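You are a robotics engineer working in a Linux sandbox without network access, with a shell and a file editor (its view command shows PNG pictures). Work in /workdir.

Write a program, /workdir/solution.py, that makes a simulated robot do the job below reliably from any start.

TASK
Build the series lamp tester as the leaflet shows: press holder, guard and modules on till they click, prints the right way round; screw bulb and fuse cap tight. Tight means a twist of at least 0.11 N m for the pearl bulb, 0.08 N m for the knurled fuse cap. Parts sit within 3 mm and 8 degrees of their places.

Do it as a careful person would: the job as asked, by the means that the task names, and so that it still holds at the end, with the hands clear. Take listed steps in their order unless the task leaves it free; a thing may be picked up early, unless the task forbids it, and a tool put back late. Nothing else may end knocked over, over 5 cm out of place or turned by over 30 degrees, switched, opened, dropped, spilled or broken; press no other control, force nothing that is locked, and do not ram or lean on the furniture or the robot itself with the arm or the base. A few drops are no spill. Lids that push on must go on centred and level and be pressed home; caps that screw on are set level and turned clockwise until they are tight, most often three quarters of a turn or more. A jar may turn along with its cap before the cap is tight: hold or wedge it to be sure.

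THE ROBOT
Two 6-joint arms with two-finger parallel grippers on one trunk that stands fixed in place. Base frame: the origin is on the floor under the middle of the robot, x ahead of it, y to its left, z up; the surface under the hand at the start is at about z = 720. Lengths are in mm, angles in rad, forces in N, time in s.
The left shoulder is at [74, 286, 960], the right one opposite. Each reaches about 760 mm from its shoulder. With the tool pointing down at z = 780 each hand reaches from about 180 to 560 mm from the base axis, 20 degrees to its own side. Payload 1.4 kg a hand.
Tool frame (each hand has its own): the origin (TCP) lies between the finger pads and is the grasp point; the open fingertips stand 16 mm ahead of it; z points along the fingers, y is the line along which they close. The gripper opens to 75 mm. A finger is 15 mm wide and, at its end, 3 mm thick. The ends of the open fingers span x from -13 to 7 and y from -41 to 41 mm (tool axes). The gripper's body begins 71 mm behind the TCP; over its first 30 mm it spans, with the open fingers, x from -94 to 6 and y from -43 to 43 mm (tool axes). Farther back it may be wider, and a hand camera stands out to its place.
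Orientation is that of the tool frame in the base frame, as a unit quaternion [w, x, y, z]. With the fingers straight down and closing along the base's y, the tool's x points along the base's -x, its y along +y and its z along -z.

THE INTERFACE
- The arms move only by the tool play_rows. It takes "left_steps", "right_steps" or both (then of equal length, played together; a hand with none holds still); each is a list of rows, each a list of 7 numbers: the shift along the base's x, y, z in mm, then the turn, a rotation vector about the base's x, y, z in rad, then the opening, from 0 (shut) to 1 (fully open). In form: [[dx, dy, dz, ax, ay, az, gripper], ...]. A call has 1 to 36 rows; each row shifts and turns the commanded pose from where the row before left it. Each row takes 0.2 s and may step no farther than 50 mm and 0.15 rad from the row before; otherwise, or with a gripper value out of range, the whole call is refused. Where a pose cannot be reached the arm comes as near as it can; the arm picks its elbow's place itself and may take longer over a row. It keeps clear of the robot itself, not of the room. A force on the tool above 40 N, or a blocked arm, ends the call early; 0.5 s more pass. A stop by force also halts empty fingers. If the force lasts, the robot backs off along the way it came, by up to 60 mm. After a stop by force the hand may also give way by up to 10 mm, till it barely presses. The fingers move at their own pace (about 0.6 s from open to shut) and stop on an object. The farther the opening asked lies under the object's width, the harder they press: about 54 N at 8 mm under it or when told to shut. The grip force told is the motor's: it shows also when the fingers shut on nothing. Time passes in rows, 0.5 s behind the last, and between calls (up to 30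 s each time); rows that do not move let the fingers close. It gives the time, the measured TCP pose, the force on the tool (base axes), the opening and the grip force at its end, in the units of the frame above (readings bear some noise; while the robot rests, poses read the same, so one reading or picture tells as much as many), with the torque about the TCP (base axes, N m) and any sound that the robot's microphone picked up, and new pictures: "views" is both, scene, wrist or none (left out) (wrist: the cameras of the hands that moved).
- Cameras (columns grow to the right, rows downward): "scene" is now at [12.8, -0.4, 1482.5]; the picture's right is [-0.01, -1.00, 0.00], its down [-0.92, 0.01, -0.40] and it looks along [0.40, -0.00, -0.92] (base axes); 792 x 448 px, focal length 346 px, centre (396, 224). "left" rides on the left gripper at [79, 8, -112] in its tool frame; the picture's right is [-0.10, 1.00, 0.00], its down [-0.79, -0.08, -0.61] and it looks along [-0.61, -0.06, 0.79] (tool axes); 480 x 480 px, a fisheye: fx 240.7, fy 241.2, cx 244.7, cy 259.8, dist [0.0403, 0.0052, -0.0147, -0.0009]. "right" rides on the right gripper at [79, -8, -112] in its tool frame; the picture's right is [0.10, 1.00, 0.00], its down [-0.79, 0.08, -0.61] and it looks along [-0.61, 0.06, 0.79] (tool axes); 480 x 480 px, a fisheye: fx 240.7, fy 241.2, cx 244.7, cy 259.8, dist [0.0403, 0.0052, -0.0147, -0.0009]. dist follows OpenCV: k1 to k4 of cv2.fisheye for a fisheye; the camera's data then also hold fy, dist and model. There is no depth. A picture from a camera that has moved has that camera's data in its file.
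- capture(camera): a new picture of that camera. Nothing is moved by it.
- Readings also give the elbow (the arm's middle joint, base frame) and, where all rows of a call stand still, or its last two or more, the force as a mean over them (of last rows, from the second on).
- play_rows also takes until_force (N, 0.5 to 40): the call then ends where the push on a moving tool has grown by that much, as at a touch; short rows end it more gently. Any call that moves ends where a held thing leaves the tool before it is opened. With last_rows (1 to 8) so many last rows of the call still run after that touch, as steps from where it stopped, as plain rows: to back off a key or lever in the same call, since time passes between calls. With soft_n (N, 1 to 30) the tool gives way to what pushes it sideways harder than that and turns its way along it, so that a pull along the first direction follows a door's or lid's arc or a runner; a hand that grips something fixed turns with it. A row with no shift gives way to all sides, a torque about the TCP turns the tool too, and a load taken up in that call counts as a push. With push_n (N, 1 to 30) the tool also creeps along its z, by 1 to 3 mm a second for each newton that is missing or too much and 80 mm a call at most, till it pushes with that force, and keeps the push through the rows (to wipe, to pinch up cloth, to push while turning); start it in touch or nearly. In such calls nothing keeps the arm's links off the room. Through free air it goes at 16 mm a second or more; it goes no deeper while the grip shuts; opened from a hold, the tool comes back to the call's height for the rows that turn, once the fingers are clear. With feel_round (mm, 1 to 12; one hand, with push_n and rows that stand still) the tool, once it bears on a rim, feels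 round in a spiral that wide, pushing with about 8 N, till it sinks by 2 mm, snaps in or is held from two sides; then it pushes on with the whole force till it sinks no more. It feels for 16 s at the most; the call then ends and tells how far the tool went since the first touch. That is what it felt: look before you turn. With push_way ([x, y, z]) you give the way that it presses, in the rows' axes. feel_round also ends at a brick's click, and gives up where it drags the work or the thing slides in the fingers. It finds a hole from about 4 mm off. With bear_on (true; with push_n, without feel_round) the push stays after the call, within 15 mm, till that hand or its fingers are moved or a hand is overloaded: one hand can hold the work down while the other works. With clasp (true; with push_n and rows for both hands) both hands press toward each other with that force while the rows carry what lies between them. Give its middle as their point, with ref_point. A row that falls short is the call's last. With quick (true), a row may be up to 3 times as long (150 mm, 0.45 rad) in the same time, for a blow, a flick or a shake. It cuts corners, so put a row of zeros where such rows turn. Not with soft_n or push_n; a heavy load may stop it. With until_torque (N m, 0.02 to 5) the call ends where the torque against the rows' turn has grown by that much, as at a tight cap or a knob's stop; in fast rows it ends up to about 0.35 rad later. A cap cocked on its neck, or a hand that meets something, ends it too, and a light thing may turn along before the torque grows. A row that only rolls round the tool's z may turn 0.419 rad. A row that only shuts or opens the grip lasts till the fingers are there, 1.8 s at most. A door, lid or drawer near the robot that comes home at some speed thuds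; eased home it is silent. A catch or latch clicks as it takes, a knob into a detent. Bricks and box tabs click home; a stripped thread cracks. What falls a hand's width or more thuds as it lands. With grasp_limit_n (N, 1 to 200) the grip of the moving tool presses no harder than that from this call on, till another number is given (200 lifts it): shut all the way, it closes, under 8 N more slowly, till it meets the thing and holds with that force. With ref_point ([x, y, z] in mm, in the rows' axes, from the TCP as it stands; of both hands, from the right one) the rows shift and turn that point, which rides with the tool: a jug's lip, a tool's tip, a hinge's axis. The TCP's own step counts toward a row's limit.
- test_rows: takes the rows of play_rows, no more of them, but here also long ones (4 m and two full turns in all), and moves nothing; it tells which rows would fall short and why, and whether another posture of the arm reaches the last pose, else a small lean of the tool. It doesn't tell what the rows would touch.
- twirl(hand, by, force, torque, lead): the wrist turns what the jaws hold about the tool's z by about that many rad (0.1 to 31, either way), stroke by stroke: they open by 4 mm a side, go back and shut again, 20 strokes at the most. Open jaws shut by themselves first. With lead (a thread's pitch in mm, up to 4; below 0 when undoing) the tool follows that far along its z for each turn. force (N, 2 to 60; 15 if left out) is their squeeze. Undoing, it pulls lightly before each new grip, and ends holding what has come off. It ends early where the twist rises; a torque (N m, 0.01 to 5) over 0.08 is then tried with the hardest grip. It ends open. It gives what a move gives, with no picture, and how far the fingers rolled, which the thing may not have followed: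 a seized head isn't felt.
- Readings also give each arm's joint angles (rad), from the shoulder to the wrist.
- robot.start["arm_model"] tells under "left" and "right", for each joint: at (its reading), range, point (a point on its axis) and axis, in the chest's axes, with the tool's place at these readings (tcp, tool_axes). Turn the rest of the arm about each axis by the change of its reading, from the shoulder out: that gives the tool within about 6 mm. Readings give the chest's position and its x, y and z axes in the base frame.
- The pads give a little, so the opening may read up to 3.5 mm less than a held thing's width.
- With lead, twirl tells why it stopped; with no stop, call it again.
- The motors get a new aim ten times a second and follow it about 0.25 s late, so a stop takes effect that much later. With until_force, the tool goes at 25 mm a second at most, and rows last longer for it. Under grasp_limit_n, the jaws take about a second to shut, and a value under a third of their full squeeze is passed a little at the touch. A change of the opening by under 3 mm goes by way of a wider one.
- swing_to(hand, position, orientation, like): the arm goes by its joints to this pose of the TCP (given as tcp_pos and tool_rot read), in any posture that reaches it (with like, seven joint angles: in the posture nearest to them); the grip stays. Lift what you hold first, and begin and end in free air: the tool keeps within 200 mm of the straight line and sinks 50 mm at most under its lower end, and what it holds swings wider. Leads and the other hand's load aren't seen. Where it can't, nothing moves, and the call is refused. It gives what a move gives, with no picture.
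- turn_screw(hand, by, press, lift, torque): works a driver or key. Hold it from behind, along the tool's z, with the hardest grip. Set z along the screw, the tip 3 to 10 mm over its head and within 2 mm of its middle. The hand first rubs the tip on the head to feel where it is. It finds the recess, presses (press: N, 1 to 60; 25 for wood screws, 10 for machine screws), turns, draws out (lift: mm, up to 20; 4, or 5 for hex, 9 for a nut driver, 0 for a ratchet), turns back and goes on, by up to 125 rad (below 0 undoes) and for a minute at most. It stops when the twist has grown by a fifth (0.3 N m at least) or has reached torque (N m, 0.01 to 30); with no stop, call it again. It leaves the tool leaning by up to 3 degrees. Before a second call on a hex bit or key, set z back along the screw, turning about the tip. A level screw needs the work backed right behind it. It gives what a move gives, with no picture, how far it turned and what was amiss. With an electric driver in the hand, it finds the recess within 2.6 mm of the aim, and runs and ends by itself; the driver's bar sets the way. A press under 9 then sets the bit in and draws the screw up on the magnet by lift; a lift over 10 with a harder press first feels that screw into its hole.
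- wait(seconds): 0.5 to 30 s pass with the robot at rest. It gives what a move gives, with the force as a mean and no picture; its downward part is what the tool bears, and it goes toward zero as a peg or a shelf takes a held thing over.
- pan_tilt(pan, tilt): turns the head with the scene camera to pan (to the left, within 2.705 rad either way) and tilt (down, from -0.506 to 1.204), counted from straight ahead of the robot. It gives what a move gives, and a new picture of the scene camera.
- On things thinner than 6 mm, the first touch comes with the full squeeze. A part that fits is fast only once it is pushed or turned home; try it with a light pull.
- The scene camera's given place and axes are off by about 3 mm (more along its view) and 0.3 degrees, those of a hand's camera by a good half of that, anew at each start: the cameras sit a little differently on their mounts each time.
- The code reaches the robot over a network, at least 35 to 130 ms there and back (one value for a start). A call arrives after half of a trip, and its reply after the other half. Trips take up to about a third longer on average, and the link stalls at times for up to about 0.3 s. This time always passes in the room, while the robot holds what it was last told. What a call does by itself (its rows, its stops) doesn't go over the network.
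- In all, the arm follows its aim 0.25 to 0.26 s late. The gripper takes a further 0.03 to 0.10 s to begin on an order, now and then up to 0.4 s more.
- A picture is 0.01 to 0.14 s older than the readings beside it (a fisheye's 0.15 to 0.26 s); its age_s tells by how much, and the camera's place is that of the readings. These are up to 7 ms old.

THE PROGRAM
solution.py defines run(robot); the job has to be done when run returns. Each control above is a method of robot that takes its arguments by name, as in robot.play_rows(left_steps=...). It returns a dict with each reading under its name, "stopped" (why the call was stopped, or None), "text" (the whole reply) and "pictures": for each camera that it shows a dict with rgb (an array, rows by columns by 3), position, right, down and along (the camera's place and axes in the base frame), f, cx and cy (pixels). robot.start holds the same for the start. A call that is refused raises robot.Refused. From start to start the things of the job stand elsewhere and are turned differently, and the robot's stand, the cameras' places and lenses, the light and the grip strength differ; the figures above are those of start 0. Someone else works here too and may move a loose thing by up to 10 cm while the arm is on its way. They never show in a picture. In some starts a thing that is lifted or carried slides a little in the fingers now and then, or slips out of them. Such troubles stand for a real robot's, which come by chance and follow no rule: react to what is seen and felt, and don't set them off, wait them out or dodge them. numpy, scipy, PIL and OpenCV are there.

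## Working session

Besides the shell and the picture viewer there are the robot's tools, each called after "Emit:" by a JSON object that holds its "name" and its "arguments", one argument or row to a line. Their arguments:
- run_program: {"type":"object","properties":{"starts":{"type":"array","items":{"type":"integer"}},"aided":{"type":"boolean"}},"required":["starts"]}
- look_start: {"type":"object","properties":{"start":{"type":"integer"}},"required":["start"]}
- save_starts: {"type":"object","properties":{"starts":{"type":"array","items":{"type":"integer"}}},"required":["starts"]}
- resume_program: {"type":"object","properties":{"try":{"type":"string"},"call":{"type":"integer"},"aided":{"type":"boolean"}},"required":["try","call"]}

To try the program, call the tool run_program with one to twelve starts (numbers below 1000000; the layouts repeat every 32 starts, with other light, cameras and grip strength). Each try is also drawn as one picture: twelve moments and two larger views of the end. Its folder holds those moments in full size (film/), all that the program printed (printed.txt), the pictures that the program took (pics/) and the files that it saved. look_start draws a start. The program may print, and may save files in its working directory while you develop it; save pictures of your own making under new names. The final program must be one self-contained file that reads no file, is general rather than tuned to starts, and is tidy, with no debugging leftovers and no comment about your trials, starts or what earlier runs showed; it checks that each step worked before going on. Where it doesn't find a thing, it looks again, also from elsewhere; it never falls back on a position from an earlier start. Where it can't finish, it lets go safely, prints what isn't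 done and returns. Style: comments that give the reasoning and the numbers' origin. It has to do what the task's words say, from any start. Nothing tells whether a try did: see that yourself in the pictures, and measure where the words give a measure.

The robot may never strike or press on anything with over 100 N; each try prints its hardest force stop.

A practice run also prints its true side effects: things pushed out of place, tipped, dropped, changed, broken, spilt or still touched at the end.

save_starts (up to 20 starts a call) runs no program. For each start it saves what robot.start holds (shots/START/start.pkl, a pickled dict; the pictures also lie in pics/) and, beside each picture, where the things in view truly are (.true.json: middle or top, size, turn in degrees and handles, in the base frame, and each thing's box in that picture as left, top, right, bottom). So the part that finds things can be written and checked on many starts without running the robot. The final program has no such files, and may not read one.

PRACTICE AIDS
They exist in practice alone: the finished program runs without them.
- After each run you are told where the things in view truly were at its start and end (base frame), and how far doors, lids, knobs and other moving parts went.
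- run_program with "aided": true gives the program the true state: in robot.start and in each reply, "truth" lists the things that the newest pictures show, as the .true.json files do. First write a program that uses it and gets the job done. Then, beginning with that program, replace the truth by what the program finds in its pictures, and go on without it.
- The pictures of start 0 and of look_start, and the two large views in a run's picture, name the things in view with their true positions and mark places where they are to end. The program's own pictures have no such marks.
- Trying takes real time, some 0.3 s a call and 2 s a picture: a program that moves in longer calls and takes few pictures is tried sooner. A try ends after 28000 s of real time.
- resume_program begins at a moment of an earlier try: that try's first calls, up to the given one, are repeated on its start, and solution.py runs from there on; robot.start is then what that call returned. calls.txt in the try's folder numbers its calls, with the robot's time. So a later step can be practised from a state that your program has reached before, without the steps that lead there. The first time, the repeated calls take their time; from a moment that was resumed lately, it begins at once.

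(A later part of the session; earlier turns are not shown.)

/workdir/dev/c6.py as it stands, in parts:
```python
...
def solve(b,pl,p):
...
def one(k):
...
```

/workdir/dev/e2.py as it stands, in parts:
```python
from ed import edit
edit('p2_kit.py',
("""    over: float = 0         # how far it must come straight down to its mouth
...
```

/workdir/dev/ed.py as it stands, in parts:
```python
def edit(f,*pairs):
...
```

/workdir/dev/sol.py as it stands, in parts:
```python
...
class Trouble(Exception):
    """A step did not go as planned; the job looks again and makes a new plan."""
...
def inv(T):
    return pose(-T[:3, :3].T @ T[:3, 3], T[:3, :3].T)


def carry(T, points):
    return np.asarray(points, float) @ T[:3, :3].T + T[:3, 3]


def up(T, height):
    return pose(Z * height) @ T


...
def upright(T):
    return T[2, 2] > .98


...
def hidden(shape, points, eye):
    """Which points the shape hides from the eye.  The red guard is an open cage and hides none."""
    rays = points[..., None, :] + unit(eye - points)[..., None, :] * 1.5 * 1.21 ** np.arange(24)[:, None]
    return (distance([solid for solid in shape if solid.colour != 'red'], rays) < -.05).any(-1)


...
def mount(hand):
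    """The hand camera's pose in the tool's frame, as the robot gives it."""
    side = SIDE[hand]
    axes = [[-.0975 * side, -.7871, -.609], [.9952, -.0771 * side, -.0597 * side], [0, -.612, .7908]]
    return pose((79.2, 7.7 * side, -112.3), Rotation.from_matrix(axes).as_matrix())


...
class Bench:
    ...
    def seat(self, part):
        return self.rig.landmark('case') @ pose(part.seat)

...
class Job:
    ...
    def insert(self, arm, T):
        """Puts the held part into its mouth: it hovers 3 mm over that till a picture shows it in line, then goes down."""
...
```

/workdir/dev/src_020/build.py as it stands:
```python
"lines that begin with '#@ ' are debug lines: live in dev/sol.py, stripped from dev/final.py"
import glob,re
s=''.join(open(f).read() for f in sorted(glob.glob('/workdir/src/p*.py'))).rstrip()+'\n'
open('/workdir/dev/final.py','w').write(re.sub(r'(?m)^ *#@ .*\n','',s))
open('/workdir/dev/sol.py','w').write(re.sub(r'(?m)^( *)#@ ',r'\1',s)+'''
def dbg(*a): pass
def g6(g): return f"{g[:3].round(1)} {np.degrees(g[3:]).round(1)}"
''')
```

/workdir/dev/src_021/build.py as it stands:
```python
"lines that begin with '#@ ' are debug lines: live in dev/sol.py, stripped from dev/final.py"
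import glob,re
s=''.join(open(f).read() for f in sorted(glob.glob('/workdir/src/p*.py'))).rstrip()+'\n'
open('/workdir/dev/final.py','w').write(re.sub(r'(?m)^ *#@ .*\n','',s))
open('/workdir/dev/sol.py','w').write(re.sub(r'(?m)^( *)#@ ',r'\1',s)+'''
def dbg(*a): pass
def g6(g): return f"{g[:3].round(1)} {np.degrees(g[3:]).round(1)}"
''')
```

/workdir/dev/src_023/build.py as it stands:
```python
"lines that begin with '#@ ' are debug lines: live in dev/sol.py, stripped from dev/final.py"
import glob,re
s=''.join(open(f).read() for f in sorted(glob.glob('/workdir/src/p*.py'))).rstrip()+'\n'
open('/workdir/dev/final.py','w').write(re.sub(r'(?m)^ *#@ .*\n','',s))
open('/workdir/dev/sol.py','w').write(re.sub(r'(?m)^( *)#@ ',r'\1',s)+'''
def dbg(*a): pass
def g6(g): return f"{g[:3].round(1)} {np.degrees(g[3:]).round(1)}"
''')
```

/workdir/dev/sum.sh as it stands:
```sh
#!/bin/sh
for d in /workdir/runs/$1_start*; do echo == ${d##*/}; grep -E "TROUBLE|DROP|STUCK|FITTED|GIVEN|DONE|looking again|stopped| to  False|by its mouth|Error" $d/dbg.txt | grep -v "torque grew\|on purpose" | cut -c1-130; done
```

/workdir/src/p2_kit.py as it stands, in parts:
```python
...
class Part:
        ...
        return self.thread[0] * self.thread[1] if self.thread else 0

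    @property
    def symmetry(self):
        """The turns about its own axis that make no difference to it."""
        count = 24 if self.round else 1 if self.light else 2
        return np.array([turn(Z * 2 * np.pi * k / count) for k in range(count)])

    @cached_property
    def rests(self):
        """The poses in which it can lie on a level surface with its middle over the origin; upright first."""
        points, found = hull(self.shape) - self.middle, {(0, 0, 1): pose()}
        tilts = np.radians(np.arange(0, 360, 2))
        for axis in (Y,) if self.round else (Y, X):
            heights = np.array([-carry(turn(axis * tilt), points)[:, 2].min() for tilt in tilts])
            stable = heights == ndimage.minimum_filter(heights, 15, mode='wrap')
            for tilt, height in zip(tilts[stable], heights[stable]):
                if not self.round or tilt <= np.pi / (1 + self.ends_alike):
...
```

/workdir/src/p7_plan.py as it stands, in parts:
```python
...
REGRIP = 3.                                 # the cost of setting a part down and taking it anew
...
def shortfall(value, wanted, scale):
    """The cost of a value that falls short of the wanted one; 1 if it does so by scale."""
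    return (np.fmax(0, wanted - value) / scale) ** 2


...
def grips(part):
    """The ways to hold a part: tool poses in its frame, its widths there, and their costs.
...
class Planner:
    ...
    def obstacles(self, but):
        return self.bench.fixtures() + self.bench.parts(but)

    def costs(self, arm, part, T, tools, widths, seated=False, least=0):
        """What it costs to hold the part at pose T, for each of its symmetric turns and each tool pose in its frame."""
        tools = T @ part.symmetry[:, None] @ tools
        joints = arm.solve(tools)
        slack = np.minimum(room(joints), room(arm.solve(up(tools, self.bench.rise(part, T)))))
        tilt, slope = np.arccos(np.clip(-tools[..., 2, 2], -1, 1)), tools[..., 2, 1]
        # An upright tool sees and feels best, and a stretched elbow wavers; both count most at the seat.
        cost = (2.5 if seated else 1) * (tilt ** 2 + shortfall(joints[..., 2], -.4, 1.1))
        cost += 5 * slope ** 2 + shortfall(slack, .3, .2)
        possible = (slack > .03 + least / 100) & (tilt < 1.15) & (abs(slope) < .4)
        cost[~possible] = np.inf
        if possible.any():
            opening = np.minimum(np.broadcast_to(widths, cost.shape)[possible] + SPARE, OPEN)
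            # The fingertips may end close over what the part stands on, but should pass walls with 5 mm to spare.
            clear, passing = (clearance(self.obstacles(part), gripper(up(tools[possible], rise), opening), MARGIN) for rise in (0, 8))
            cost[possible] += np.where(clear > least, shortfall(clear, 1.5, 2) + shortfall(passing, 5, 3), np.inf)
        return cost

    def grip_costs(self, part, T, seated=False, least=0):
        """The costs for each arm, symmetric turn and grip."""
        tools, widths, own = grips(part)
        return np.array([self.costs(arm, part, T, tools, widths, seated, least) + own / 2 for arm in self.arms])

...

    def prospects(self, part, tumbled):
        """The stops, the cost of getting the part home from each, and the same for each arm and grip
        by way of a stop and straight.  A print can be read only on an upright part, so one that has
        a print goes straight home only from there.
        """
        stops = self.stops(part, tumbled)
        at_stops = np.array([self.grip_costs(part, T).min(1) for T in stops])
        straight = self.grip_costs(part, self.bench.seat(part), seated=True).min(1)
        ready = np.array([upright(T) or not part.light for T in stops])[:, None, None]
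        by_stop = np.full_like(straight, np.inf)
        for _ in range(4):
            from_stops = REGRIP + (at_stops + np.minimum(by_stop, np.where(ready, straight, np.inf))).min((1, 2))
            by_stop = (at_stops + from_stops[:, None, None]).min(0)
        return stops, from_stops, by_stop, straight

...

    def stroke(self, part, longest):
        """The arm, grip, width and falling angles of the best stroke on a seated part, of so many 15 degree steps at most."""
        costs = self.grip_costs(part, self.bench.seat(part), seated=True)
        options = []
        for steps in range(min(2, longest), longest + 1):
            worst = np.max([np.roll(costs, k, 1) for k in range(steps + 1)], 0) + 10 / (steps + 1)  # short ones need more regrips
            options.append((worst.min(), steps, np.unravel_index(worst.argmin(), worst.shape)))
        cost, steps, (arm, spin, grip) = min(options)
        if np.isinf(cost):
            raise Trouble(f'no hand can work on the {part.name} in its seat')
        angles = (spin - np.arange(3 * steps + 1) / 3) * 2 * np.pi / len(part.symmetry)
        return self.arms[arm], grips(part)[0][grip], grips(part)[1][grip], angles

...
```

```bash
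cd /workdir; cat > /tmp/e.py <<'E'
import sys; sys.path.insert(0,'/workdir/dev')
from ed import edit
edit('p2_kit.py',
("""    @cached_property
    def rests(self):""","""    def ready(self, T):
        \"\"\"Whether it may go straight home from pose T.  A print can be read only on an upright part.\"\"\"
        return upright(T) or not self.light

    @cached_property
    def rests(self):"""))
edit('p7_plan.py',
(("    def prospects(self","    def stroke(self"),'''    def at_seat(self, part):
        """For each arm and grip: the cost of putting the part into its seat."""
        return self.grip_costs(part, self.bench.seat(part), seated=True).min(1)

    def detours(self, part, tumbled):
        """The stops, the cost of getting the part home from each, and the same for each arm and grip by way of one."""
        stops, straight = self.stops(part, tumbled), self.at_seat(part)
        at_stops = np.array([self.grip_costs(part, T).min(1) for T in stops])
        ready = np.array([part.ready(T) for T in stops])[:, None, None]
        by_stop = np.full_like(straight, np.inf)
        for _ in range(4):          # each round allows for one more stop
            from_stops = REGRIP + (at_stops + np.minimum(by_stop, np.where(ready, straight, np.inf))).min((1, 2))
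            by_stop = (at_stops + from_stops[:, None, None]).min(0)
        return stops, from_stops, by_stop

    def pick(self, part):
        """The arm, the tool's pose in the part's frame, and the part's width, for picking it up."""
        T = self.bench.loose[part]
        here = self.grip_costs(part, T, least=-2)           # T is only good to 2 mm
        tools = T @ part.symmetry[:, None] @ grips(part)[0]
        for arm, costs in zip(self.arms, here):
            # Among equals it keeps to the posture that it has; the camera should see the part; what failed is avoided.
            costs += .1 * np.nan_to_num(abs(arm.solve(tools) - arm.joints).max(-1))
            costs += hidden(self.obstacles(part), carry(T, part.middle), (tools @ mount(arm.hand))[..., :3, 3])
            costs += sum(abs(tools - failed)[..., :3, :3].max((-1, -2)) < .3 for failed in self.failed)
        total = here + np.where(part.ready(T), self.at_seat(part), np.inf)[:, None]
        if total.min() > REGRIP:
            total = np.minimum(total, here + self.detours(part, not upright(T))[2][:, None])
        if np.isinf(total.min()):
            raise Trouble(f'no grip gets the {part.name} home from where it is')
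        arm, spin, grip = np.unravel_index(total.argmin(), total.shape)
        return self.arms[arm], part.symmetry[spin] @ grips(part)[0][grip], grips(part)[1][grip]

    def destination(self, arm, taken_at, home=True):
        """Where the held part goes next: its pose, and whether that is its seat.  Failing all else it goes back."""
        def option(T, seated, onward):
            # The true grip is a little off the planned one; fingertips that touch down early do no harm.
            costs = self.costs(arm, part, T, inv(arm.held)[None], arm.gripped, seated, -3)[:, 0] + onward
            return costs.min(), T @ part.symmetry[costs.argmin()], seated
        part, options = arm.part, [(np.inf, taken_at, False)]
        if home and part.ready(taken_at):
            options.append(option(self.bench.seat(part), True, 0))
        if options[-1][0] > REGRIP:
            stops, from_stops, _ = self.detours(part, not upright(taken_at))
            options += [option(T, False, onward) for T, onward in zip(stops, from_stops)]
        return min(options, key=lambda option: option[0])[1:]

'''))
E
python3 /tmp/e.py && python3 src/build.py; cd dev; export OPENBLAS_NUM_THREADS=1; time timeout 570 python3 c6.py
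```

```text
0 [515.0, 0.0] R48@340,-300 R24 | R18 | R6 | R18 | R18/R24x1.8 | L18 | L18/L24x1.8 | L24 10s
1 [465.0, -100.0] R6 | R0 | R0 | R0 | R0/R6x1.8 | L18 | L24/R18x1.8 | L29 5s
2 [465.0, 50.0] R24 | R11 | R6 | R6 | R6/R18x1.8 | L0 | L0/L6x1.8 | L18 4s
3 [465.0, 0.0] R18 | R6 | R0 | R0 | R0/R11x1.8 | L0 | L6/L11x1.8 | L18 4s
4 [465.0, 0.0] R18 | R6 | R0 | R0 | R24/R11x1.8 | L0 | L6/L11x1.8 | L18 4s
5 [465.0, -50.0] R11 | R0 | R0 | R0 | R6/R6x1.8 | L6 | L24/L18x1.8 | L24 4s
6 [515.0, 0.0] R24 | R18 | R6 | R18 | R18/R24x1.8 | L18 | L18/L24x1.8 | L24 3s
7 [515.0, 0.0] R24(0.05) | R18 | R6 | R18 | R18/R24x1.8 | L18 | L24/L24x1.8 | L24 3s
8 [465.0, -150.0] R0 | R0 | R0 | R0 | R18/R0x1.8 | L24 | L29/R11x1.8 | L36 4s
9 [615.0, -200.0] R36 | R36 | R18 | R29 | R29/R36x1.6 | R42 | R36/R42x1.6 | R54 5s
10 [515.0, 0.0] R24 | R18 | R6 | R18 | R18/R24x1.8 | L18 | L18/L24x1.8 | L24 4s
11 [565.0, 0.0] R36(0.03) | R24 | R18 | R29 | R29/R36x1.8 | L24 | L30>29/L36x1.6 | L36 6s
12 [465.0, -50.0] R11 | R0 | R0 | R0 | R0/R6x1.8 | L6 | L11/L18x1.8 | L24 4s
13 [515.0, -100.0] R36@320,-300 R11 | R6 | R0 | R0 | R6/R11x1.8 | L29 | R42/R24x1.6 | L36 8s
14 [465.0, 0.0] R0@320,-80 R18 | R6 | R0 | R0 | L29/R11x1.8 | L0 | L6/L11x1.8 | L18 9s
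15 [565.0, -50.0] R0@340,-300 R29 | R24 | R11 | - | R24/R29x1.6 | L29 | L36/L42x1.6 | L42 6s
16 [465.0, -100.0] R6 | R0 | R0 | R0 | R18/R6x1.8 | L18 | L30>29/R18x1.8 | L29 4s
17 [465.0, 0.0] R18 | R6 | R0 | R0 | L29/R11x1.8 | L0 | L6/L11x1.8 | L18 4s
18 [515.0, 0.0] R24 | R18 | R6 | R18 | R18/R24x1.8 | L18 | L18/L24x1.8 | L24 3s
19 [465.0, 50.0] R0@320,-120 L18 | R11 | R6 | R6 | L24/R18x1.8 | L0 | L0/L6x1.8 | L18 8s
20 [465.0, 0.0] R36 | R6 | R0 | R0 | R0/R11x1.8 | L0 | L6/L11x1.8 | L18 4s
21 [465.0, 50.0] R36 | R11 | R6 | R6 | R11/R18x1.8 | L0 | L0/L6x1.8 | L18 4s
22 no case
23 [465.0, -50.0] R11 | R0 | R0 | R0 | R0/R6x1.8 | L6 | L18/L18x1.8 | L24 4s
24 [465.0, 0.0] R11(0.10) | R6 | R0 | R0 | R0/R11x1.8 | L0 | L6/L11x1.8 | L18 4s
25 [465.0, -50.0] R6 | R0 | R0 | R0 | R0/R6x1.8 | L6 | L18/L18x1.8 | L24 5s
26 [465.0, 50.0] R24 | R11 | R6 | R6 | R29/R18x1.8 | L0 | L29/L6x1.8 | L18 4s
27 [515.0, -100.0] R18 | R6 | R0 | R0 | R42/R11x1.8 | L29 | R42/R24x1.6 | L36 3s
28 [515.0, 0.0] R24 | R18 | R6 | - | R18/R24x1.8 | L18 | L18/L24x1.8 | L24 2s
29 [515.0, -50.0] R18 | R11 | R6 | R11>12 | R29/R18x1.8 | L24 | L29/L29x1.6 | L29 4s
30 [465.0, -50.0] R36 | R0 | R0 | R0 | R0/R6x1.8 | L6 | L18/L18x1.8 | L24 4s
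31 [465.0, 50.0] R24 | R11 | R6 | R6 | R6/R18x1.8 | L0 | L0/L6x1.8 | L18 4s
real	1m16.480s
user	2m15.420s
sys	0m11.538s
```

```bash
cd /workdir; cat > /tmp/e.py <<'E'
import sys; sys.path.insert(0,'/workdir/dev')
from ed import edit
edit('p7_plan.py',
("shortfall(slack, .3, .2)\n","shortfall(slack, .3, .2) + shortfall(slack, .1, .05)\n"),
("(slack > .03 + least / 100)","(slack > 0)"))
E
python3 /tmp/e.py && python3 src/build.py; cd dev; export OPENBLAS_NUM_THREADS=1; timeout 570 python3 c6.py | grep "(\|@\|FAIL"; cd ..; ./go.sh ""
```

```text
0 [515.0, 0.0] R48@340,-300 R24 | R18 | R6 | R18 | R18/R24x1.8 | L18 | L18/L24x1.8 | L24 11s
7 [515.0, 0.0] R29(0.12) | R18 | R6 | R18 | R18/R24x1.8 | L18 | L24/L24x1.8 | L24 3s
11 [565.0, 0.0] R0@340,-300 R36 | R24 | R18 | R29 | R29/R36x1.8 | L24 | L30>29/L36x1.6 | L36 8s
13 [515.0, -100.0] R36@320,-300 R11 | R6 | R0 | R0 | R6/R11x1.8 | L29 | R42/R24x1.6 | L36 9s
14 [465.0, 0.0] R0@320,-80 R18 | R6 | R0 | R0 | L29/R11x1.8 | L0 | L6/L11x1.8 | L18 9s
15 [565.0, -50.0] R0@340,-300 R29 | R24 | R11 | - | R24/R29x1.6 | L29 | L36/L42x1.6 | L42 6s
19 [465.0, 50.0] R0@320,-120 L18 | R11 | R6 | R6 | L24/R18x1.8 | L0 | L0/L6x1.8 | L18 9s
24 [465.0, 0.0] R11(0.10) | R6 | R0 | R0 | R0/R11x1.8 | L0 | L6/L11x1.8 | L18 5s
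```

Emit:
{"name": "run_program", "arguments": {
  "starts": [257,258,259,260,261,262,263,272],
  "aided": true
}}

```text
start 257: the program ran to its end; ended at 857 s after 343 calls; force stops 0; side effects: none; picture: runs/025_start257/film.png
truly, at the start (base frame, mm): voltmeter middle [526.0, -357.0, 753.0], turned -84.0 degrees; switch module middle [512.0, -278.0, 754.0], turned -84.0 degrees; outlet module middle [432.0, -372.0, 751.0], turned -84.0 degrees; knurled fuse cap middle [322.0, -188.0, 731.0], turned -133.0 degrees; lamp holder middle [359.0, 316.0, 773.0], turned -82.0 degrees; pearl bulb middle [464.0, 106.0, 757.0], turned -117.0 degrees; bulb guard middle [454.0, 290.0, 794.0], turned -82.0 degrees; tester case middle [465.0, -100.0, 750.0], turned -90.0 degrees; module pad middle [473.0, -328.0, 728.0], turned -84.0 degrees; lamp parts pad middle [409.0, 283.0, 732.0], turned -82.0 degrees
truly, at the end (base frame, mm): voltmeter middle [495.0, -122.0, 765.0], turned -90.0 degrees; switch module middle [432.0, -98.0, 766.0], turned -90.0 degrees; outlet module middle [432.0, -166.0, 764.0], turned -90.0 degrees; knurled fuse cap middle [498.0, -188.0, 785.0], turned -68.0 degrees; lamp holder middle [477.0, -32.0, 781.0], turned -66.0 degrees; pearl bulb middle [477.0, -32.0, 823.0], turned 96.0 degrees; bulb guard middle [477.0, -32.0, 826.0], turned -82.0 degrees; lamp parts pad middle [409.0, 283.0, 732.0], turned -82.0 degrees; module pad middle [472.0, -328.0, 728.0], turned -84.0 degrees; tester case middle [465.0, -100.0, 750.0], turned -90.0 degrees
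fitted 8

start 258: the program ran to its end; ended at 882 s after 353 calls; force stops 0; side effects: none; picture: runs/025_start258/film.png
truly, at the start (base frame, mm): beige fuse middle [379.0, -138.0, 739.0], turned -84.0 degrees; voltmeter middle [496.0, -210.0, 753.0], turned -84.0 degrees; switch module middle [482.0, -131.0, 754.0], turned -84.0 degrees; outlet module middle [402.0, -226.0, 751.0], turned -84.0 degrees; knurled fuse cap middle [336.0, -44.0, 731.0], turned -116.0 degrees; lamp holder middle [367.0, 423.0, 773.0], turned -70.0 degrees; pearl bulb middle [354.0, 233.0, 757.0], turned -175.0 degrees; bulb guard middle [465.0, 416.0, 794.0], turned -70.0 degrees; module pad middle [442.0, -181.0, 728.0], turned -84.0 degrees; tester case middle [465.0, 50.0, 750.0], turned -90.0 degrees; lamp parts pad middle [423.0, 401.0, 732.0], turned -70.0 degrees
truly, at the end (base frame, mm): voltmeter middle [495.0, 28.0, 765.0], turned -90.0 degrees; switch module middle [432.0, 52.0, 766.0], turned -90.0 degrees; outlet module middle [432.0, -16.0, 764.0], turned -90.0 degrees; knurled fuse cap middle [498.0, -38.0, 785.0], turned -74.0 degrees; lamp holder middle [477.0, 118.0, 781.0], turned 21.0 degrees; pearl bulb middle [477.0, 118.0, 823.0], turned -125.0 degrees; bulb guard middle [477.0, 118.0, 826.0], turned -178.0 degrees; lamp parts pad middle [423.0, 401.0, 732.0], turned -70.0 degrees; module pad middle [442.0, -181.0, 728.0], turned -84.0 degrees; tester case middle [465.0, 50.0, 750.0], turned -90.0 degrees
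fitted 8

start 259: the program ran to its end; ended at 1018 s after 411 calls; force stops 0; side effects: none; picture: runs/025_start259/film.png
truly, at the start (base frame, mm): voltmeter middle [486.0, -284.0, 753.0], turned -105.0 degrees; switch module middle [502.0, -205.0, 754.0], turned -105.0 degrees; outlet module middle [393.0, -264.0, 751.0], turned -105.0 degrees; knurled fuse cap middle [346.0, -97.0, 731.0], turned 41.0 degrees; lamp holder middle [412.0, 418.0, 773.0], turned -72.0 degrees; pearl bulb middle [343.0, 219.0, 757.0], turned 132.0 degrees; bulb guard middle [510.0, 407.0, 794.0], turned -72.0 degrees; module pad middle [447.0, -237.0, 728.0], turned -105.0 degrees; tester case middle [465.0, 0.0, 750.0], turned -90.0 degrees
truly, at the end (base frame, mm): voltmeter middle [495.0, -22.0, 765.0], turned -90.0 degrees; switch module middle [432.0, 2.0, 766.0], turned -89.0 degrees; outlet module middle [432.0, -66.0, 763.0], turned -90.0 degrees; knurled fuse cap middle [498.0, -88.0, 785.0], turned -9.0 degrees; lamp holder middle [477.0, 68.0, 781.0], turned -161.0 degrees; pearl bulb middle [477.0, 68.0, 823.0], turned -117.0 degrees; bulb guard middle [477.0, 68.0, 826.0], turned 151.0 degrees; lamp parts pad middle [467.0, 393.0, 732.0], turned -72.0 degrees; module pad middle [446.0, -237.0, 728.0], turned -105.0 degrees
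fitted 8

start 260: the program ran to its end; ended at 861 s after 338 calls; force stops 0; side effects: none; picture: runs/025_start260/film.png
truly, at the start (base frame, mm): beige fuse middle [396.0, -180.0, 739.0], turned -102.0 degrees; voltmeter middle [485.0, -285.0, 753.0], turned -102.0 degrees; switch module middle [496.0, -206.0, 754.0], turned -102.0 degrees; outlet module middle [391.0, -271.0, 751.0], turned -102.0 degrees; knurled fuse cap middle [594.0, -85.0, 731.0], turned -177.0 degrees; lamp holder middle [436.0, 362.0, 773.0], turned -95.0 degrees; pearl bulb middle [312.0, 295.0, 757.0], turned -99.0 degrees; bulb guard middle [522.0, 313.0, 794.0], turned -95.0 degrees; module pad middle [443.0, -241.0, 728.0], turned -102.0 degrees; tester case middle [465.0, 0.0, 750.0], turned -90.0 degrees; lamp parts pad middle [477.0, 318.0, 732.0], turned -95.0 degrees
truly, at the end (base frame, mm): voltmeter middle [495.0, -22.0, 765.0], turned -90.0 degrees; switch module middle [432.0, 2.0, 766.0], turned -90.0 degrees; outlet module middle [432.0, -66.0, 764.0], turned -90.0 degrees; knurled fuse cap middle [498.0, -88.0, 785.0], turned -171.0 degrees; lamp holder middle [477.0, 68.0, 781.0], turned 25.0 degrees; pearl bulb middle [477.0, 68.0, 823.0], turned -36.0 degrees; bulb guard middle [477.0, 68.0, 826.0], turned 134.0 degrees; lamp parts pad middle [477.0, 318.0, 732.0], turned -95.0 degrees; module pad middle [443.0, -241.0, 728.0], turned -102.0 degrees
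fitted 8

start 261: the program ran to its end; ended at 854 s after 348 calls; force stops 0; side effects: none; picture: runs/025_start261/film.png
truly, at the start (base frame, mm): beige fuse middle [408.0, -221.0, 739.0], turned -103.0 degrees; voltmeter middle [495.0, -328.0, 753.0], turned -103.0 degrees; switch module middle [508.0, -248.0, 754.0], turned -103.0 degrees; outlet module middle [401.0, -312.0, 751.0], turned -103.0 degrees; knurled fuse cap middle [371.0, 26.0, 731.0], turned 44.0 degrees; lamp holder middle [450.0, 323.0, 773.0], turned -104.0 degrees; pearl bulb middle [574.0, 77.0, 757.0], turned 100.0 degrees; bulb guard middle [528.0, 262.0, 794.0], turned -104.0 degrees; lamp parts pad middle [484.0, 273.0, 732.0], turned -104.0 degrees; module pad middle [454.0, -283.0, 728.0], turned -103.0 degrees
truly, at the end (base frame, mm): voltmeter middle [495.0, -72.0, 765.0], turned -90.0 degrees; switch module middle [432.0, -48.0, 766.0], turned -90.0 degrees; outlet module middle [432.0, -116.0, 764.0], turned -90.0 degrees; knurled fuse cap middle [498.0, -138.0, 785.0], turned 29.0 degrees; lamp holder middle [477.0, 18.0, 781.0], turned 165.0 degrees; pearl bulb middle [477.0, 18.0, 823.0], turned -79.0 degrees; bulb guard middle [477.0, 18.0, 826.0], turned 166.0 degrees; module pad middle [454.0, -283.0, 728.0], turned -103.0 degrees; lamp parts pad middle [484.0, 273.0, 732.0], turned -104.0 degrees; tester case middle [465.0, -50.0, 750.0], turned -90.0 degrees
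fitted 8

start 262: the program ran to its end; ended at 843 s after 337 calls; force stops 0; side effects: none; picture: runs/025_start262/film.png
truly, at the start (base frame, mm): voltmeter middle [542.0, -279.0, 753.0], turned -89.0 degrees; outlet module middle [447.0, -286.0, 751.0], turned -89.0 degrees; knurled fuse cap middle [401.0, -95.0, 731.0], turned -90.0 degrees; lamp holder middle [461.0, 406.0, 773.0], turned -93.0 degrees; pearl bulb middle [399.0, 236.0, 757.0], turned -93.0 degrees; bulb guard middle [549.0, 361.0, 794.0], turned -93.0 degrees; tester case middle [515.0, 0.0, 750.0], turned -90.0 degrees; module pad middle [491.0, -245.0, 728.0], turned -89.0 degrees
truly, at the end (base frame, mm): voltmeter middle [545.0, -22.0, 765.0], turned -90.0 degrees; switch module middle [482.0, 2.0, 766.0], turned -90.0 degrees; outlet module middle [482.0, -66.0, 764.0], turned 90.0 degrees; knurled fuse cap middle [548.0, -88.0, 785.0], turned -30.0 degrees; lamp holder middle [527.0, 68.0, 781.0], turned 162.0 degrees; pearl bulb middle [527.0, 68.0, 823.0], turned -83.0 degrees; bulb guard middle [527.0, 68.0, 826.0], turned 164.0 degrees; lamp parts pad middle [504.0, 363.0, 732.0], turned -93.0 degrees; module pad middle [491.0, -245.0, 728.0], turned -89.0 degrees
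fitted 8

start 263: the program ran to its end; ended at 787 s after 324 calls; force stops 0; side effects: none; picture: runs/025_start263/film.png
truly, at the start (base frame, mm): voltmeter middle [402.0, -128.0, 737.0], turned 109.0 degrees; switch module middle [565.0, -205.0, 754.0], turned -90.0 degrees; outlet module middle [475.0, -290.0, 751.0], turned -90.0 degrees; knurled fuse cap middle [379.0, -203.0, 731.0], turned 167.0 degrees; lamp holder middle [486.0, 435.0, 773.0], turned -76.0 degrees; pearl bulb middle [598.0, 177.0, 757.0], turned -56.0 degrees; bulb guard middle [582.0, 418.0, 794.0], turned -76.0 degrees; tester case middle [515.0, 0.0, 750.0], turned -90.0 degrees; module pad middle [520.0, -250.0, 728.0], turned -90.0 degrees
truly, at the end (base frame, mm): voltmeter middle [545.0, -22.0, 765.0], turned -90.0 degrees; switch module middle [482.0, 2.0, 766.0], turned -91.0 degrees; outlet module middle [482.0, -66.0, 764.0], turned -90.0 degrees; knurled fuse cap middle [548.0, -88.0, 785.0], turned 113.0 degrees; lamp holder middle [527.0, 68.0, 781.0], turned -76.0 degrees; pearl bulb middle [527.0, 68.0, 823.0], turned 113.0 degrees; bulb guard middle [527.0, 68.0, 826.0], turned -166.0 degrees; lamp parts pad middle [539.0, 407.0, 732.0], turned -76.0 degrees; module pad middle [520.0, -250.0, 728.0], turned -90.0 degrees
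fitted 8

start 272: the program ran to its end; ended at 787 s after 317 calls; force stops 0; side effects: none; picture: runs/025_start272/film.png
truly, at the start (base frame, mm): beige fuse middle [400.0, -309.0, 739.0], turned -90.0 degrees; voltmeter middle [508.0, -394.0, 753.0], turned -90.0 degrees; switch module middle [503.0, -314.0, 754.0], turned -90.0 degrees; outlet module middle [318.0, -323.0, 735.0], turned -35.0 degrees; knurled fuse cap middle [586.0, -130.0, 731.0], turned 109.0 degrees; lamp holder middle [407.0, 353.0, 773.0], turned -98.0 degrees; pearl bulb middle [608.0, 84.0, 757.0], turned 116.0 degrees; bulb guard middle [491.0, 301.0, 794.0], turned -98.0 degrees; lamp parts pad middle [446.0, 307.0, 732.0], turned -98.0 degrees; module pad middle [458.0, -359.0, 728.0], turned -90.0 degrees
truly, at the end (base frame, mm): voltmeter middle [495.0, -122.0, 765.0], turned -90.0 degrees; switch module middle [432.0, -98.0, 766.0], turned -90.0 degrees; outlet module middle [432.0, -166.0, 764.0], turned 90.0 degrees; knurled fuse cap middle [498.0, -188.0, 785.0], turned 112.0 degrees; lamp holder middle [477.0, -32.0, 781.0], turned -83.0 degrees; pearl bulb middle [477.0, -32.0, 823.0], turned -62.0 degrees; bulb guard middle [477.0, -32.0, 826.0], turned -97.0 degrees; module pad middle [458.0, -359.0, 728.0], turned -90.0 degrees; lamp parts pad middle [446.0, 307.0, 732.0], turned -98.0 degrees; tester case middle [465.0, -100.0, 750.0], turned -90.0 degrees
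fitted 8
```

```bash
cd /workdir; dev/sum.sh 025 | grep -v FITTED
```

```text
== 025_start257
160 t344 close fuse cap 0.41 by its mouth | err [1.3 0.4 5.8] yaw -14 tilt 7/13
162 t351 close fuse cap 0.32 by its mouth | err [ 1.8 -2.2  5.5] yaw -16 tilt 14/13
DONE 8 sim 856.7 wall 1275 cpu 91 MB 255
== 025_start258
106 t248 STUCK outlet [-2.1  1.1 22.1] [-0.2  8.2  0.1] | true [ 2.  2. 22.] yaw 0 tilt 1
119 t274 STUCK outlet [-1.4 -0.4 21.9] [-0.3  3.5  0.2] | true [ 2.  0. 20.] yaw 0 tilt 4
128 t292 STUCK outlet [-3.3  0.2 22.2] [-0.4  5.3  0. ] | true [ 3.  1. 20.] yaw 1 tilt 5
DONE 8 sim 881.7 wall 1282 cpu 87 MB 257
== 025_start259
174 t395 STUCK outlet [ 2.2  0.3 18.3] [-0.1 -4.5 -0. ] | true [ 1.  0. 17.] yaw -1 tilt 13
DONE 8 sim 1017.5 wall 1476 cpu 95 MB 261
== 025_start260
318 t814 STUCK guard [-2.   0.1  6.9] [ 0.2 -0.1 -0.1] | true [-2.  1.  8.] yaw -137 tilt 0
DONE 8 sim 860.8 wall 1293 cpu 90 MB 251
== 025_start261
DONE 8 sim 853.7 wall 1238 cpu 86 MB 253
== 025_start262
the bulb is not where it was; looking again
DONE 8 sim 843.3 wall 1282 cpu 112 MB 307
== 025_start263
the switch is not between the fingers; looking again
DONE 8 sim 786.7 wall 1165 cpu 84 MB 247
== 025_start272
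DONE 8 sim 786.5 wall 1161 cpu 78 MB 250
```

```bash
cd /workdir/runs; awk '$1>=88 && $1<=145' 025_start258/dbg.txt | cut -c1-150; echo;  grep -n "" 025_start259/dbg.txt | awk -F'[: ]' '$2>=95 && $2<=200' | cut -c1-150; echo; awk '$1>=140 && $1<=170' 025_start257/dbg.txt | cut -c1-150; grep -B4 -A6 "not between" 025_start263/dbg.txt | cut -c1-170
```

```text
89 t210 at outlet 0.98/205 moved [-0.   0.6 -1. ] [-0.2 -0.3 -0.1] arm off [-0.5 -0.9  0.1] [0.2 0.1 0.3] | err [ 0.4  0.8 -1.1] yaw 0 tilt 0/0
90 t211 width  right 48.6 tilt 6 
91 t213 to  True [432. -16. 748.] [0. 0. 1.] 
93 t217 in hand  0.82/169 [ 0.  -0.6  0.1] [ 0.3 -0.   0.1] 
93 t217 offset outlet [-0.2 -0.6 47.2] [ 0.3 -0.1  0.3] | true [-1. -1. 47.] yaw 0 tilt 0
98 t229 in hand  0.89/169 [-0.6 -0.2  0. ] [-0.4  1.2 -0.2] 
98 t229 offset outlet [-2.2  0.4 23.9] [-0.5  1.3  0.1] | true [-2.  1. 23.] yaw 0 tilt 0
102 t239 in hand  0.80/169 [0.3 0.2 0.2] [ 0.2 -0.8 -0.2] 
102 t239 offset outlet [-0.5 -0.5 26.4] [ 0.2 -0.6 -0.2] | true [-1.  0. 26.] yaw 0 tilt 1
103 t241 went  [ 2.4  1.6 21.6] [ 0.5 -0.9  0.1] 
104 t244 went  [ 2.3  1.3 22. ] [ 0.2 -0.5 -0.1] 
105 t247 went  [ 2.   1.2 21.8] [ 0.1 -0.6 -0.1] 
106 t248 in hand  0.64/169 [-4.6 -0.2 -0.2] [-0.3  8.8  0.1] 
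106 t248 STUCK outlet [-2.1  1.1 22.1] [-0.2  8.2  0.1] | true [ 2.  2. 22.] yaw 0 tilt 1
112 t260 in hand  0.69/170 [ 1.7 -0.1  0.9] [-0.2 -3.8 -0.3] 
112 t260 offset outlet [ 3.  -0.4 24.7] [-0.2 -3.7 -0.3] | true [ 3.  0. 22.] yaw 0 tilt 9
115 t266 in hand  0.67/170 [0.5 0.3 0.1] [ 0.4 -1.3  0.1] 
115 t266 offset outlet [ 1.5 -1.6 24.5] [ 0.2 -1.4  0.1] | true [ 2. -1. 22.] yaw 0 tilt 5
116 t267 went  [ 0.5 -0.3 21. ] [ 0.2 -0.5 -0. ] 
117 t270 went  [ 0.8 -0.5 21.8] [-0.1 -0.3 -0. ] 
118 t273 went  [ 0.6 -1.  21.6] [-0.1 -0.3  0.1] 
119 t274 in hand  0.76/170 [-2.  -0.1 -0.1] [-0.2  3.7  0. ] 
119 t274 STUCK outlet [-1.4 -0.4 21.9] [-0.3  3.5  0.2] | true [ 2.  0. 20.] yaw 0 tilt 4
124 t283 in hand  0.71/170 [1.4 0.  0.6] [ 0.1 -3.1 -0.1] 
124 t283 offset outlet [ 1.4 -1.  25.1] [ 0.2 -3.1 -0.1] | true [ 4. -1. 22.] yaw 0 tilt 8
125 t284 went  [-0.3 -0.4 21.5] [ 0.1 -0.5  0.3] 
126 t288 went  [-0.2  0.  22. ] [-0.1 -0.2  0.1] 
127 t291 went  [-0.5 -0.1 21.8] [-0.1 -0.1  0.1] 
128 t292 in hand  0.66/170 [-3.1 -0.2 -0.2] [-0.3  5.5 -0.1] 
128 t292 STUCK outlet [-3.3  0.2 22.2] [-0.4  5.3  0. ] | true [ 3.  1. 20.] yaw 1 tilt 5
133 t300 in hand  0.94/108 [ 6.5  0.2 -0.2] [  0.3 -10.3   0.2] 
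133 t300 offset outlet [11.1  0.2 23.2] [  0.4 -10.2   0.3] | true [ 6.  0. 20.] yaw 1 tilt 10
137 t309 in hand  0.81/169 [0.  0.1 0.2] [ 0.1 -0.3 -0. ] 
137 t309 offset outlet [ 1.3  0.6 26.1] [ 0.1 -0.4 -0.2] | true [-1.  1. 25.] yaw 0 tilt 0
138 t311 went  [ 1.5  0.5 15. ] [ 0.1 -0.5  0.1] 
138 t311 went  [ 1.5  0.5 15. ] [ 0.1 -0.5  0.1] 
138 t311 went  [ 1.5  0.5 15. ] [ 0.1 -0.5  0.1] 
139 t312 went  [1.4 0.7 6.6] [ 0.3 -0.7  0.1] 
140 t314 push  8 False 795.2 
141 t316 push  14 True 788.4 
145 t321 check outlet 0.91/78 merit 0.66 [ 0.1 -0.1  0.4] [0.  0.  0.3] | true [0. 0. 0.] yaw 0 tilt 1

56:96 t220 in hand  0.94/169 [-0.1  0.  -0. ] [-0.1  0.2  0.2] 
57:96 t220 offset outlet [-3.8 -1.  24. ] [-0.5  0.6  0.3] | true [-4. -1. 23.] yaw 0 tilt 1
58:101 t234 in hand  0.95/170 [-0.  -0.1  0. ] [-0.1  0.   0. ] 
59:101 t234 offset outlet [-1.7  0.4 22.1] [-0.1  0.1  0. ] | true [-2.  1. 21.] yaw 0 tilt 0
60:106 t247 in hand  0.95/169 [-0.   0.1  0. ] [ 0.2 -0.   0.1] 
61:106 t247 offset outlet [-2.1 -1.4 23.4] [ 0.1  0.1 -0.1] | true [-2. -1. 23.] yaw 0 tilt 0
62:109 t254 in hand  0.89/171 [-1.6 -0.1 -0.3] [ 0.   3.5 -0.2] 
63:109 t254 offset outlet [-2.6 -0.5 25.3] [ 0.1  3.6 -0.4] | true [-1.  0. 25.] yaw 0 tilt 0
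64:115 t269 in hand  0.78/169 [ 0.9 -0.1  0.4] [ 0.  -1.8 -0.4] 
65:115 t269 offset outlet [ 1.7 -0.6 28.5] [-0.1 -2.  -0.3] | true [ 1.  0. 27.] yaw 0 tilt 4
66:121 t283 in hand  0.96/170 [-0.4 -0.1 -0.1] [-0.3  0.6 -0. ] 
67:121 t283 offset outlet [-2.   0.7 23.7] [-0.4  0.7  0.1] | true [-1.  1. 23.] yaw 1 tilt 2
68:124 t291 in hand  0.80/171 [-1.6 -0.1 -0.4] [-0.2  3.3  0.1] 
69:124 t291 offset outlet [-2.2 -0.6 24.2] [-0.3  3.5 -0. ] | true [ 0.  0. 23.] yaw 0 tilt 2
70:129 t302 in hand  0.68/171 [ 0.7 -0.   0.3] [ 0.  -1.4 -0. ] 
71:129 t302 offset outlet [ 1.  -1.  26.8] [ 0.1 -1.4 -0. ] | true [ 1. -1. 25.] yaw 0 tilt 6
72:134 t316 in hand  0.96/169 [1.5 0.1 0.4] [ 0.2 -3.4  0.3] 
73:134 t316 offset outlet [-2.7 -0.5 24.1] [ 0.1 -3.   0.5] | true [-3.  0. 22.] yaw 1 tilt 4
74:139 t327 in hand  0.77/171 [-2.   0.2 -0.4] [0.3 4.1 0.1] 
75:139 t327 offset outlet [-3.1  0.6 26.3] [0.4 4.  0.4] | true [-1.  1. 26.] yaw 0 tilt 1
76:142 t333 in hand  0.73/171 [ 1.  -0.1  0.5] [-0.  -2.2  0.1] 
77:142 t333 offset outlet [ 0.9 -0.9 26.2] [ 0.2 -2.1 -0. ] | true [ 1. -1. 24.] yaw 0 tilt 5
78:144 t335 in hand  0.72/171 [-1.8  0.4 -0.4] [0.5 3.7 0.1] 
79:144 t335 offset outlet [-2.6  1.5 25.8] [0.6 3.3 0.3] | true [ 0.  1. 25.] yaw 0 tilt 3
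80:147 t340 in hand  0.66/172 [-2.4  0.1 -0.6] [0.1 5.2 0.2] 
81:147 t340 offset outlet [-2.6 -2.5 25. ] [-0.1  5.6  0.1] | true [ 1. -3. 24.] yaw 0 tilt 6
82:151 t349 in hand  0.63/171 [-1.7  0.4 -0.4] [0.4 3.6 0.1] 
83:151 t349 offset outlet [-2.6  1.1 24.4] [0.5 3.9 0.1] | true [ 1.  1. 23.] yaw 0 tilt 11
84:156 t360 in hand  0.58/171 [-1.8 -0.4 -0.6] [-0.1  3.8  0.1] 
85:156 t360 offset outlet [-2.5 -0.5 23.9] [-0.1  4.1  0.1] | true [ 2. -1. 22.] yaw 0 tilt 15
86:159 t366 in hand  0.90/110 [ 9.2 -0.3  3.2] [ -0.2 -19.4   0. ] 
87:159 t366 offset outlet [ 9.7 -1.4 27.4] [ -0.1 -19.4   0.1] | true [ 4. -1. 23.] yaw 0 tilt 19
88:161 t370 in hand  0.93/170 [-1.  -0.1 -0.1] [-0.3  2.1 -0.3] 
89:161 t370 offset outlet [-2.3  0.8 24.8] [-0.1  1.7 -0.3] | true [-2.  1. 25.] yaw 0 tilt 0
90:164 t377 in hand  0.81/171 [-1.6  0.3 -0.2] [0.3 3.2 0.1] 
91:164 t377 offset outlet [-2.3 -1.5 24.5] [0.1 3.6 0.1] | true [-1. -2. 25.] yaw 0 tilt 1
92:169 t388 in hand  0.70/171 [-1.6  0.1 -0.4] [0.1 3.5 0.2] 
93:169 t388 offset outlet [-2.3 -0.9 24.3] [0.2 3.6 0.2] | true [ 0. -1. 24.] yaw 0 tilt 5
94:171 t391 in hand  0.66/172 [-1.9  0.1 -0.5] [0.2 4.2 0.2] 
95:171 t391 offset outlet [-1.9 -1.6 23.7] [ 0.4  4.1 -0.1] | true [ 1. -2. 23.] yaw -1 tilt 9
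96:172 t393 went  [-0.2 -0.4 17.8] [ 0.2  0.4 -0. ] 
97:172 t393 went  [-0.2 -0.4 17.8] [ 0.2  0.4 -0. ] 
98:172 t393 went  [-0.2 -0.4 17.8] [ 0.2  0.4 -0. ] 
99:173 t394 went  [-0.7  0.3 16.3] [0.1 0.4 0.1] 
100:174 t395 in hand  0.75/170 [ 2.6 -0.2  0.3] [-0.3 -4.8 -0.1] 
101:174 t395 STUCK outlet [ 2.2  0.3 18.3] [-0.1 -4.5 -0. ] | true [ 1.  0. 17.] yaw -1 tilt 13
102:179 t404 in hand  0.79/171 [ 1.6 -0.2  0.6] [-0.4 -3.6 -0.2] 
103:179 t404 offset outlet [-1.5  1.6 22.6] [-0.5 -3.6 -0.1] | true [-3.  2. 21.] yaw 0 tilt 8
104:184 t415 in hand  0.77/171 [-1.1  0.2 -0.3] [0.3 2.1 0.1] 
105:184 t415 offset outlet [-2.  -0.9 23.8] [ 0.2  2.1 -0. ] | true [-1. -1. 24.] yaw 0 tilt 4
106:185 t417 went  [-1.3 -0.1 14.6] [ 0.1  0.6 -0.2] 
107:185 t417 went  [-1.3 -0.1 14.6] [ 0.1  0.6 -0.2] 
108:185 t417 went  [-1.3 -0.1 14.6] [ 0.1  0.6 -0.2] 
109:186 t418 went  [-1.9 -0.1  9.3] [0.2 0.1 0.2] 
110:187 t420 push  8 False 800.4 
111:188 t422 push  14 False 797.4 
112:189 t424 push  20 False 796.0 
113:193 t429 check outlet 0.79/80 merit 0.63 [-0.3 -0.   7.8] [ 0. -0. -0.] | true [-1.  0.  7.] yaw 0 tilt 4
114:195 t436 check outlet 0.85/78 merit 0.58 [-1.2 -0.4  9.5] [ 0.  -0.2  0.1] | true [-1.  0.  7.] yaw 0 tilt 4
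115:200 t446 push  8 False 801.8 

140 t303 in hand  0.94/32 [ 0.9  0.1 -0. ] [0.2 0.  0. ] 
140 t303 offset fuse cap [-0.4  1.5 39.1] [0.3 0.1 0.2] | true [-1.  2. 39.] yaw 3 tilt 0
146 t317 in hand  0.88/16 [-0.3  2.3 -0.6] [ 7.3 -0.1  0.1] 
146 t317 offset fuse cap [ 0.4  2.5 22.1] [ 7.6 -0.2  0. ] | true [ 0.  0. 22.] yaw 3 tilt 1
148 t320 in hand  0.86/22 [-0.2 -0.  -0. ] [0.1 0.  0. ] 
148 t320 offset fuse cap [ 0.5 -2.4 19.3] [ 0.3  0.1 -0.4] | true [ 1. -3. 19.] yaw 2 tilt 7
150 t324 in hand  0.91/22 [-0.2 -0.  -0. ] [ 0.1 -0.   0. ] 
150 t324 offset fuse cap [-1.8  0.4 17.7] [0.1 0.2 0.2] | true [-1.  0. 17.] yaw 3 tilt 8
151 t326 went  [0.8 0.7 6.6] [-0.1 -0.2  0. ] 
151 t326 went  [0.8 0.7 6.6] [-0.1 -0.2  0. ] 
151 t326 went  [0.8 0.7 6.6] [-0.1 -0.2  0. ] 
152 t327 went  [1.  0.4 6.3] [-0.1 -0.2  0.2] 
153 t330 went  [1.  0.4 6.4] [ 0.1 -0.3  0.1] 
154 t333 went  [0.8 1.6 6.2] [ 0.1 -0.1  0.1] 
155 t336 went  [1.1 1.4 5.9] [ 0.1 -0.1  0. ] 
156 t339 went  [1.3 1.1 5.8] [ 0.2 -0.2  0.1] 
160 t344 check fuse cap 0.25/24 merit 0.22 [-0.   0.   5.9] [-0.  0. -0.] | true [-4.  2.  2.] yaw 12 tilt 13
160 t344 close fuse cap 0.41 by its mouth | err [1.3 0.4 5.8] yaw -14 tilt 7/13
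162 t351 check fuse cap 0.29/28 merit 0.27 [-0.  -0.  -1.4] [ 0. -0. -0.] | true [-4.  2.  2.] yaw 12 tilt 13
162 t351 close fuse cap 0.32 by its mouth | err [ 1.8 -2.2  5.5] yaw -16 tilt 14/13
164 t357 width  right 20.5 tilt 6 
165 t363 stroke fuse cap True 1.83 of 1.83 h 4.8 w 20.4 29.1 [0.0, 0.01, 0.07] | true [0. 0. 4.] yaw -88 tilt 0
168 t371 width  right 20.9 tilt 6 
169 t377 stroke fuse cap True 1.83 of 1.83 h 4.3 w 20.9 29.1 [0.07, -0.22, 0.01] | true [0. 0. 4.] yaw 168 tilt 0
the voltmeter is fitted
59 t153 close switch 0.44 | err [ 1.4 -0.1  0.5] yaw -0 tilt 0/0
59 t153 print switch 0.68 | err [ 1.4 -0.1  0.5] yaw -0 tilt 1/0
62 t159 at switch 0.12/176 moved [-0.4 -2.6 -0.2] [ 0. -0.  0.] arm off [ 0.5  2.9 -0.2] [ 0.   0.1 -0. ] | err [71.  10.2  0.2] yaw -4 tilt 1/0
the switch is not between the fingers; looking again
66 t167 close switch 0.26 | err [-0.9  1.9 -1.5] yaw 180 tilt 0/0
66 t167 print switch 0.23 | err [-0.5  1.3 -0.6] yaw -1 tilt 0/0
68 t172 close switch 0.39 | err [ 0.1  0.8 -0. ] yaw 0 tilt 0/0
68 t172 print switch 0.32 | err [-0.   0.9 -0.1] yaw 0 tilt 0/0
71 t177 at switch 0.88/180 moved [ 0.2 -0.1 -0.6] [-0.3 -0.1 -0.3] arm off [ 1.5 -1.1  2. ] [ 0.3 -0.3  0.2] | err [ 0.2  0.8 -0.6] yaw -0 tilt 0/0
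73 t182 width  right 30.7 tilt 18 
```

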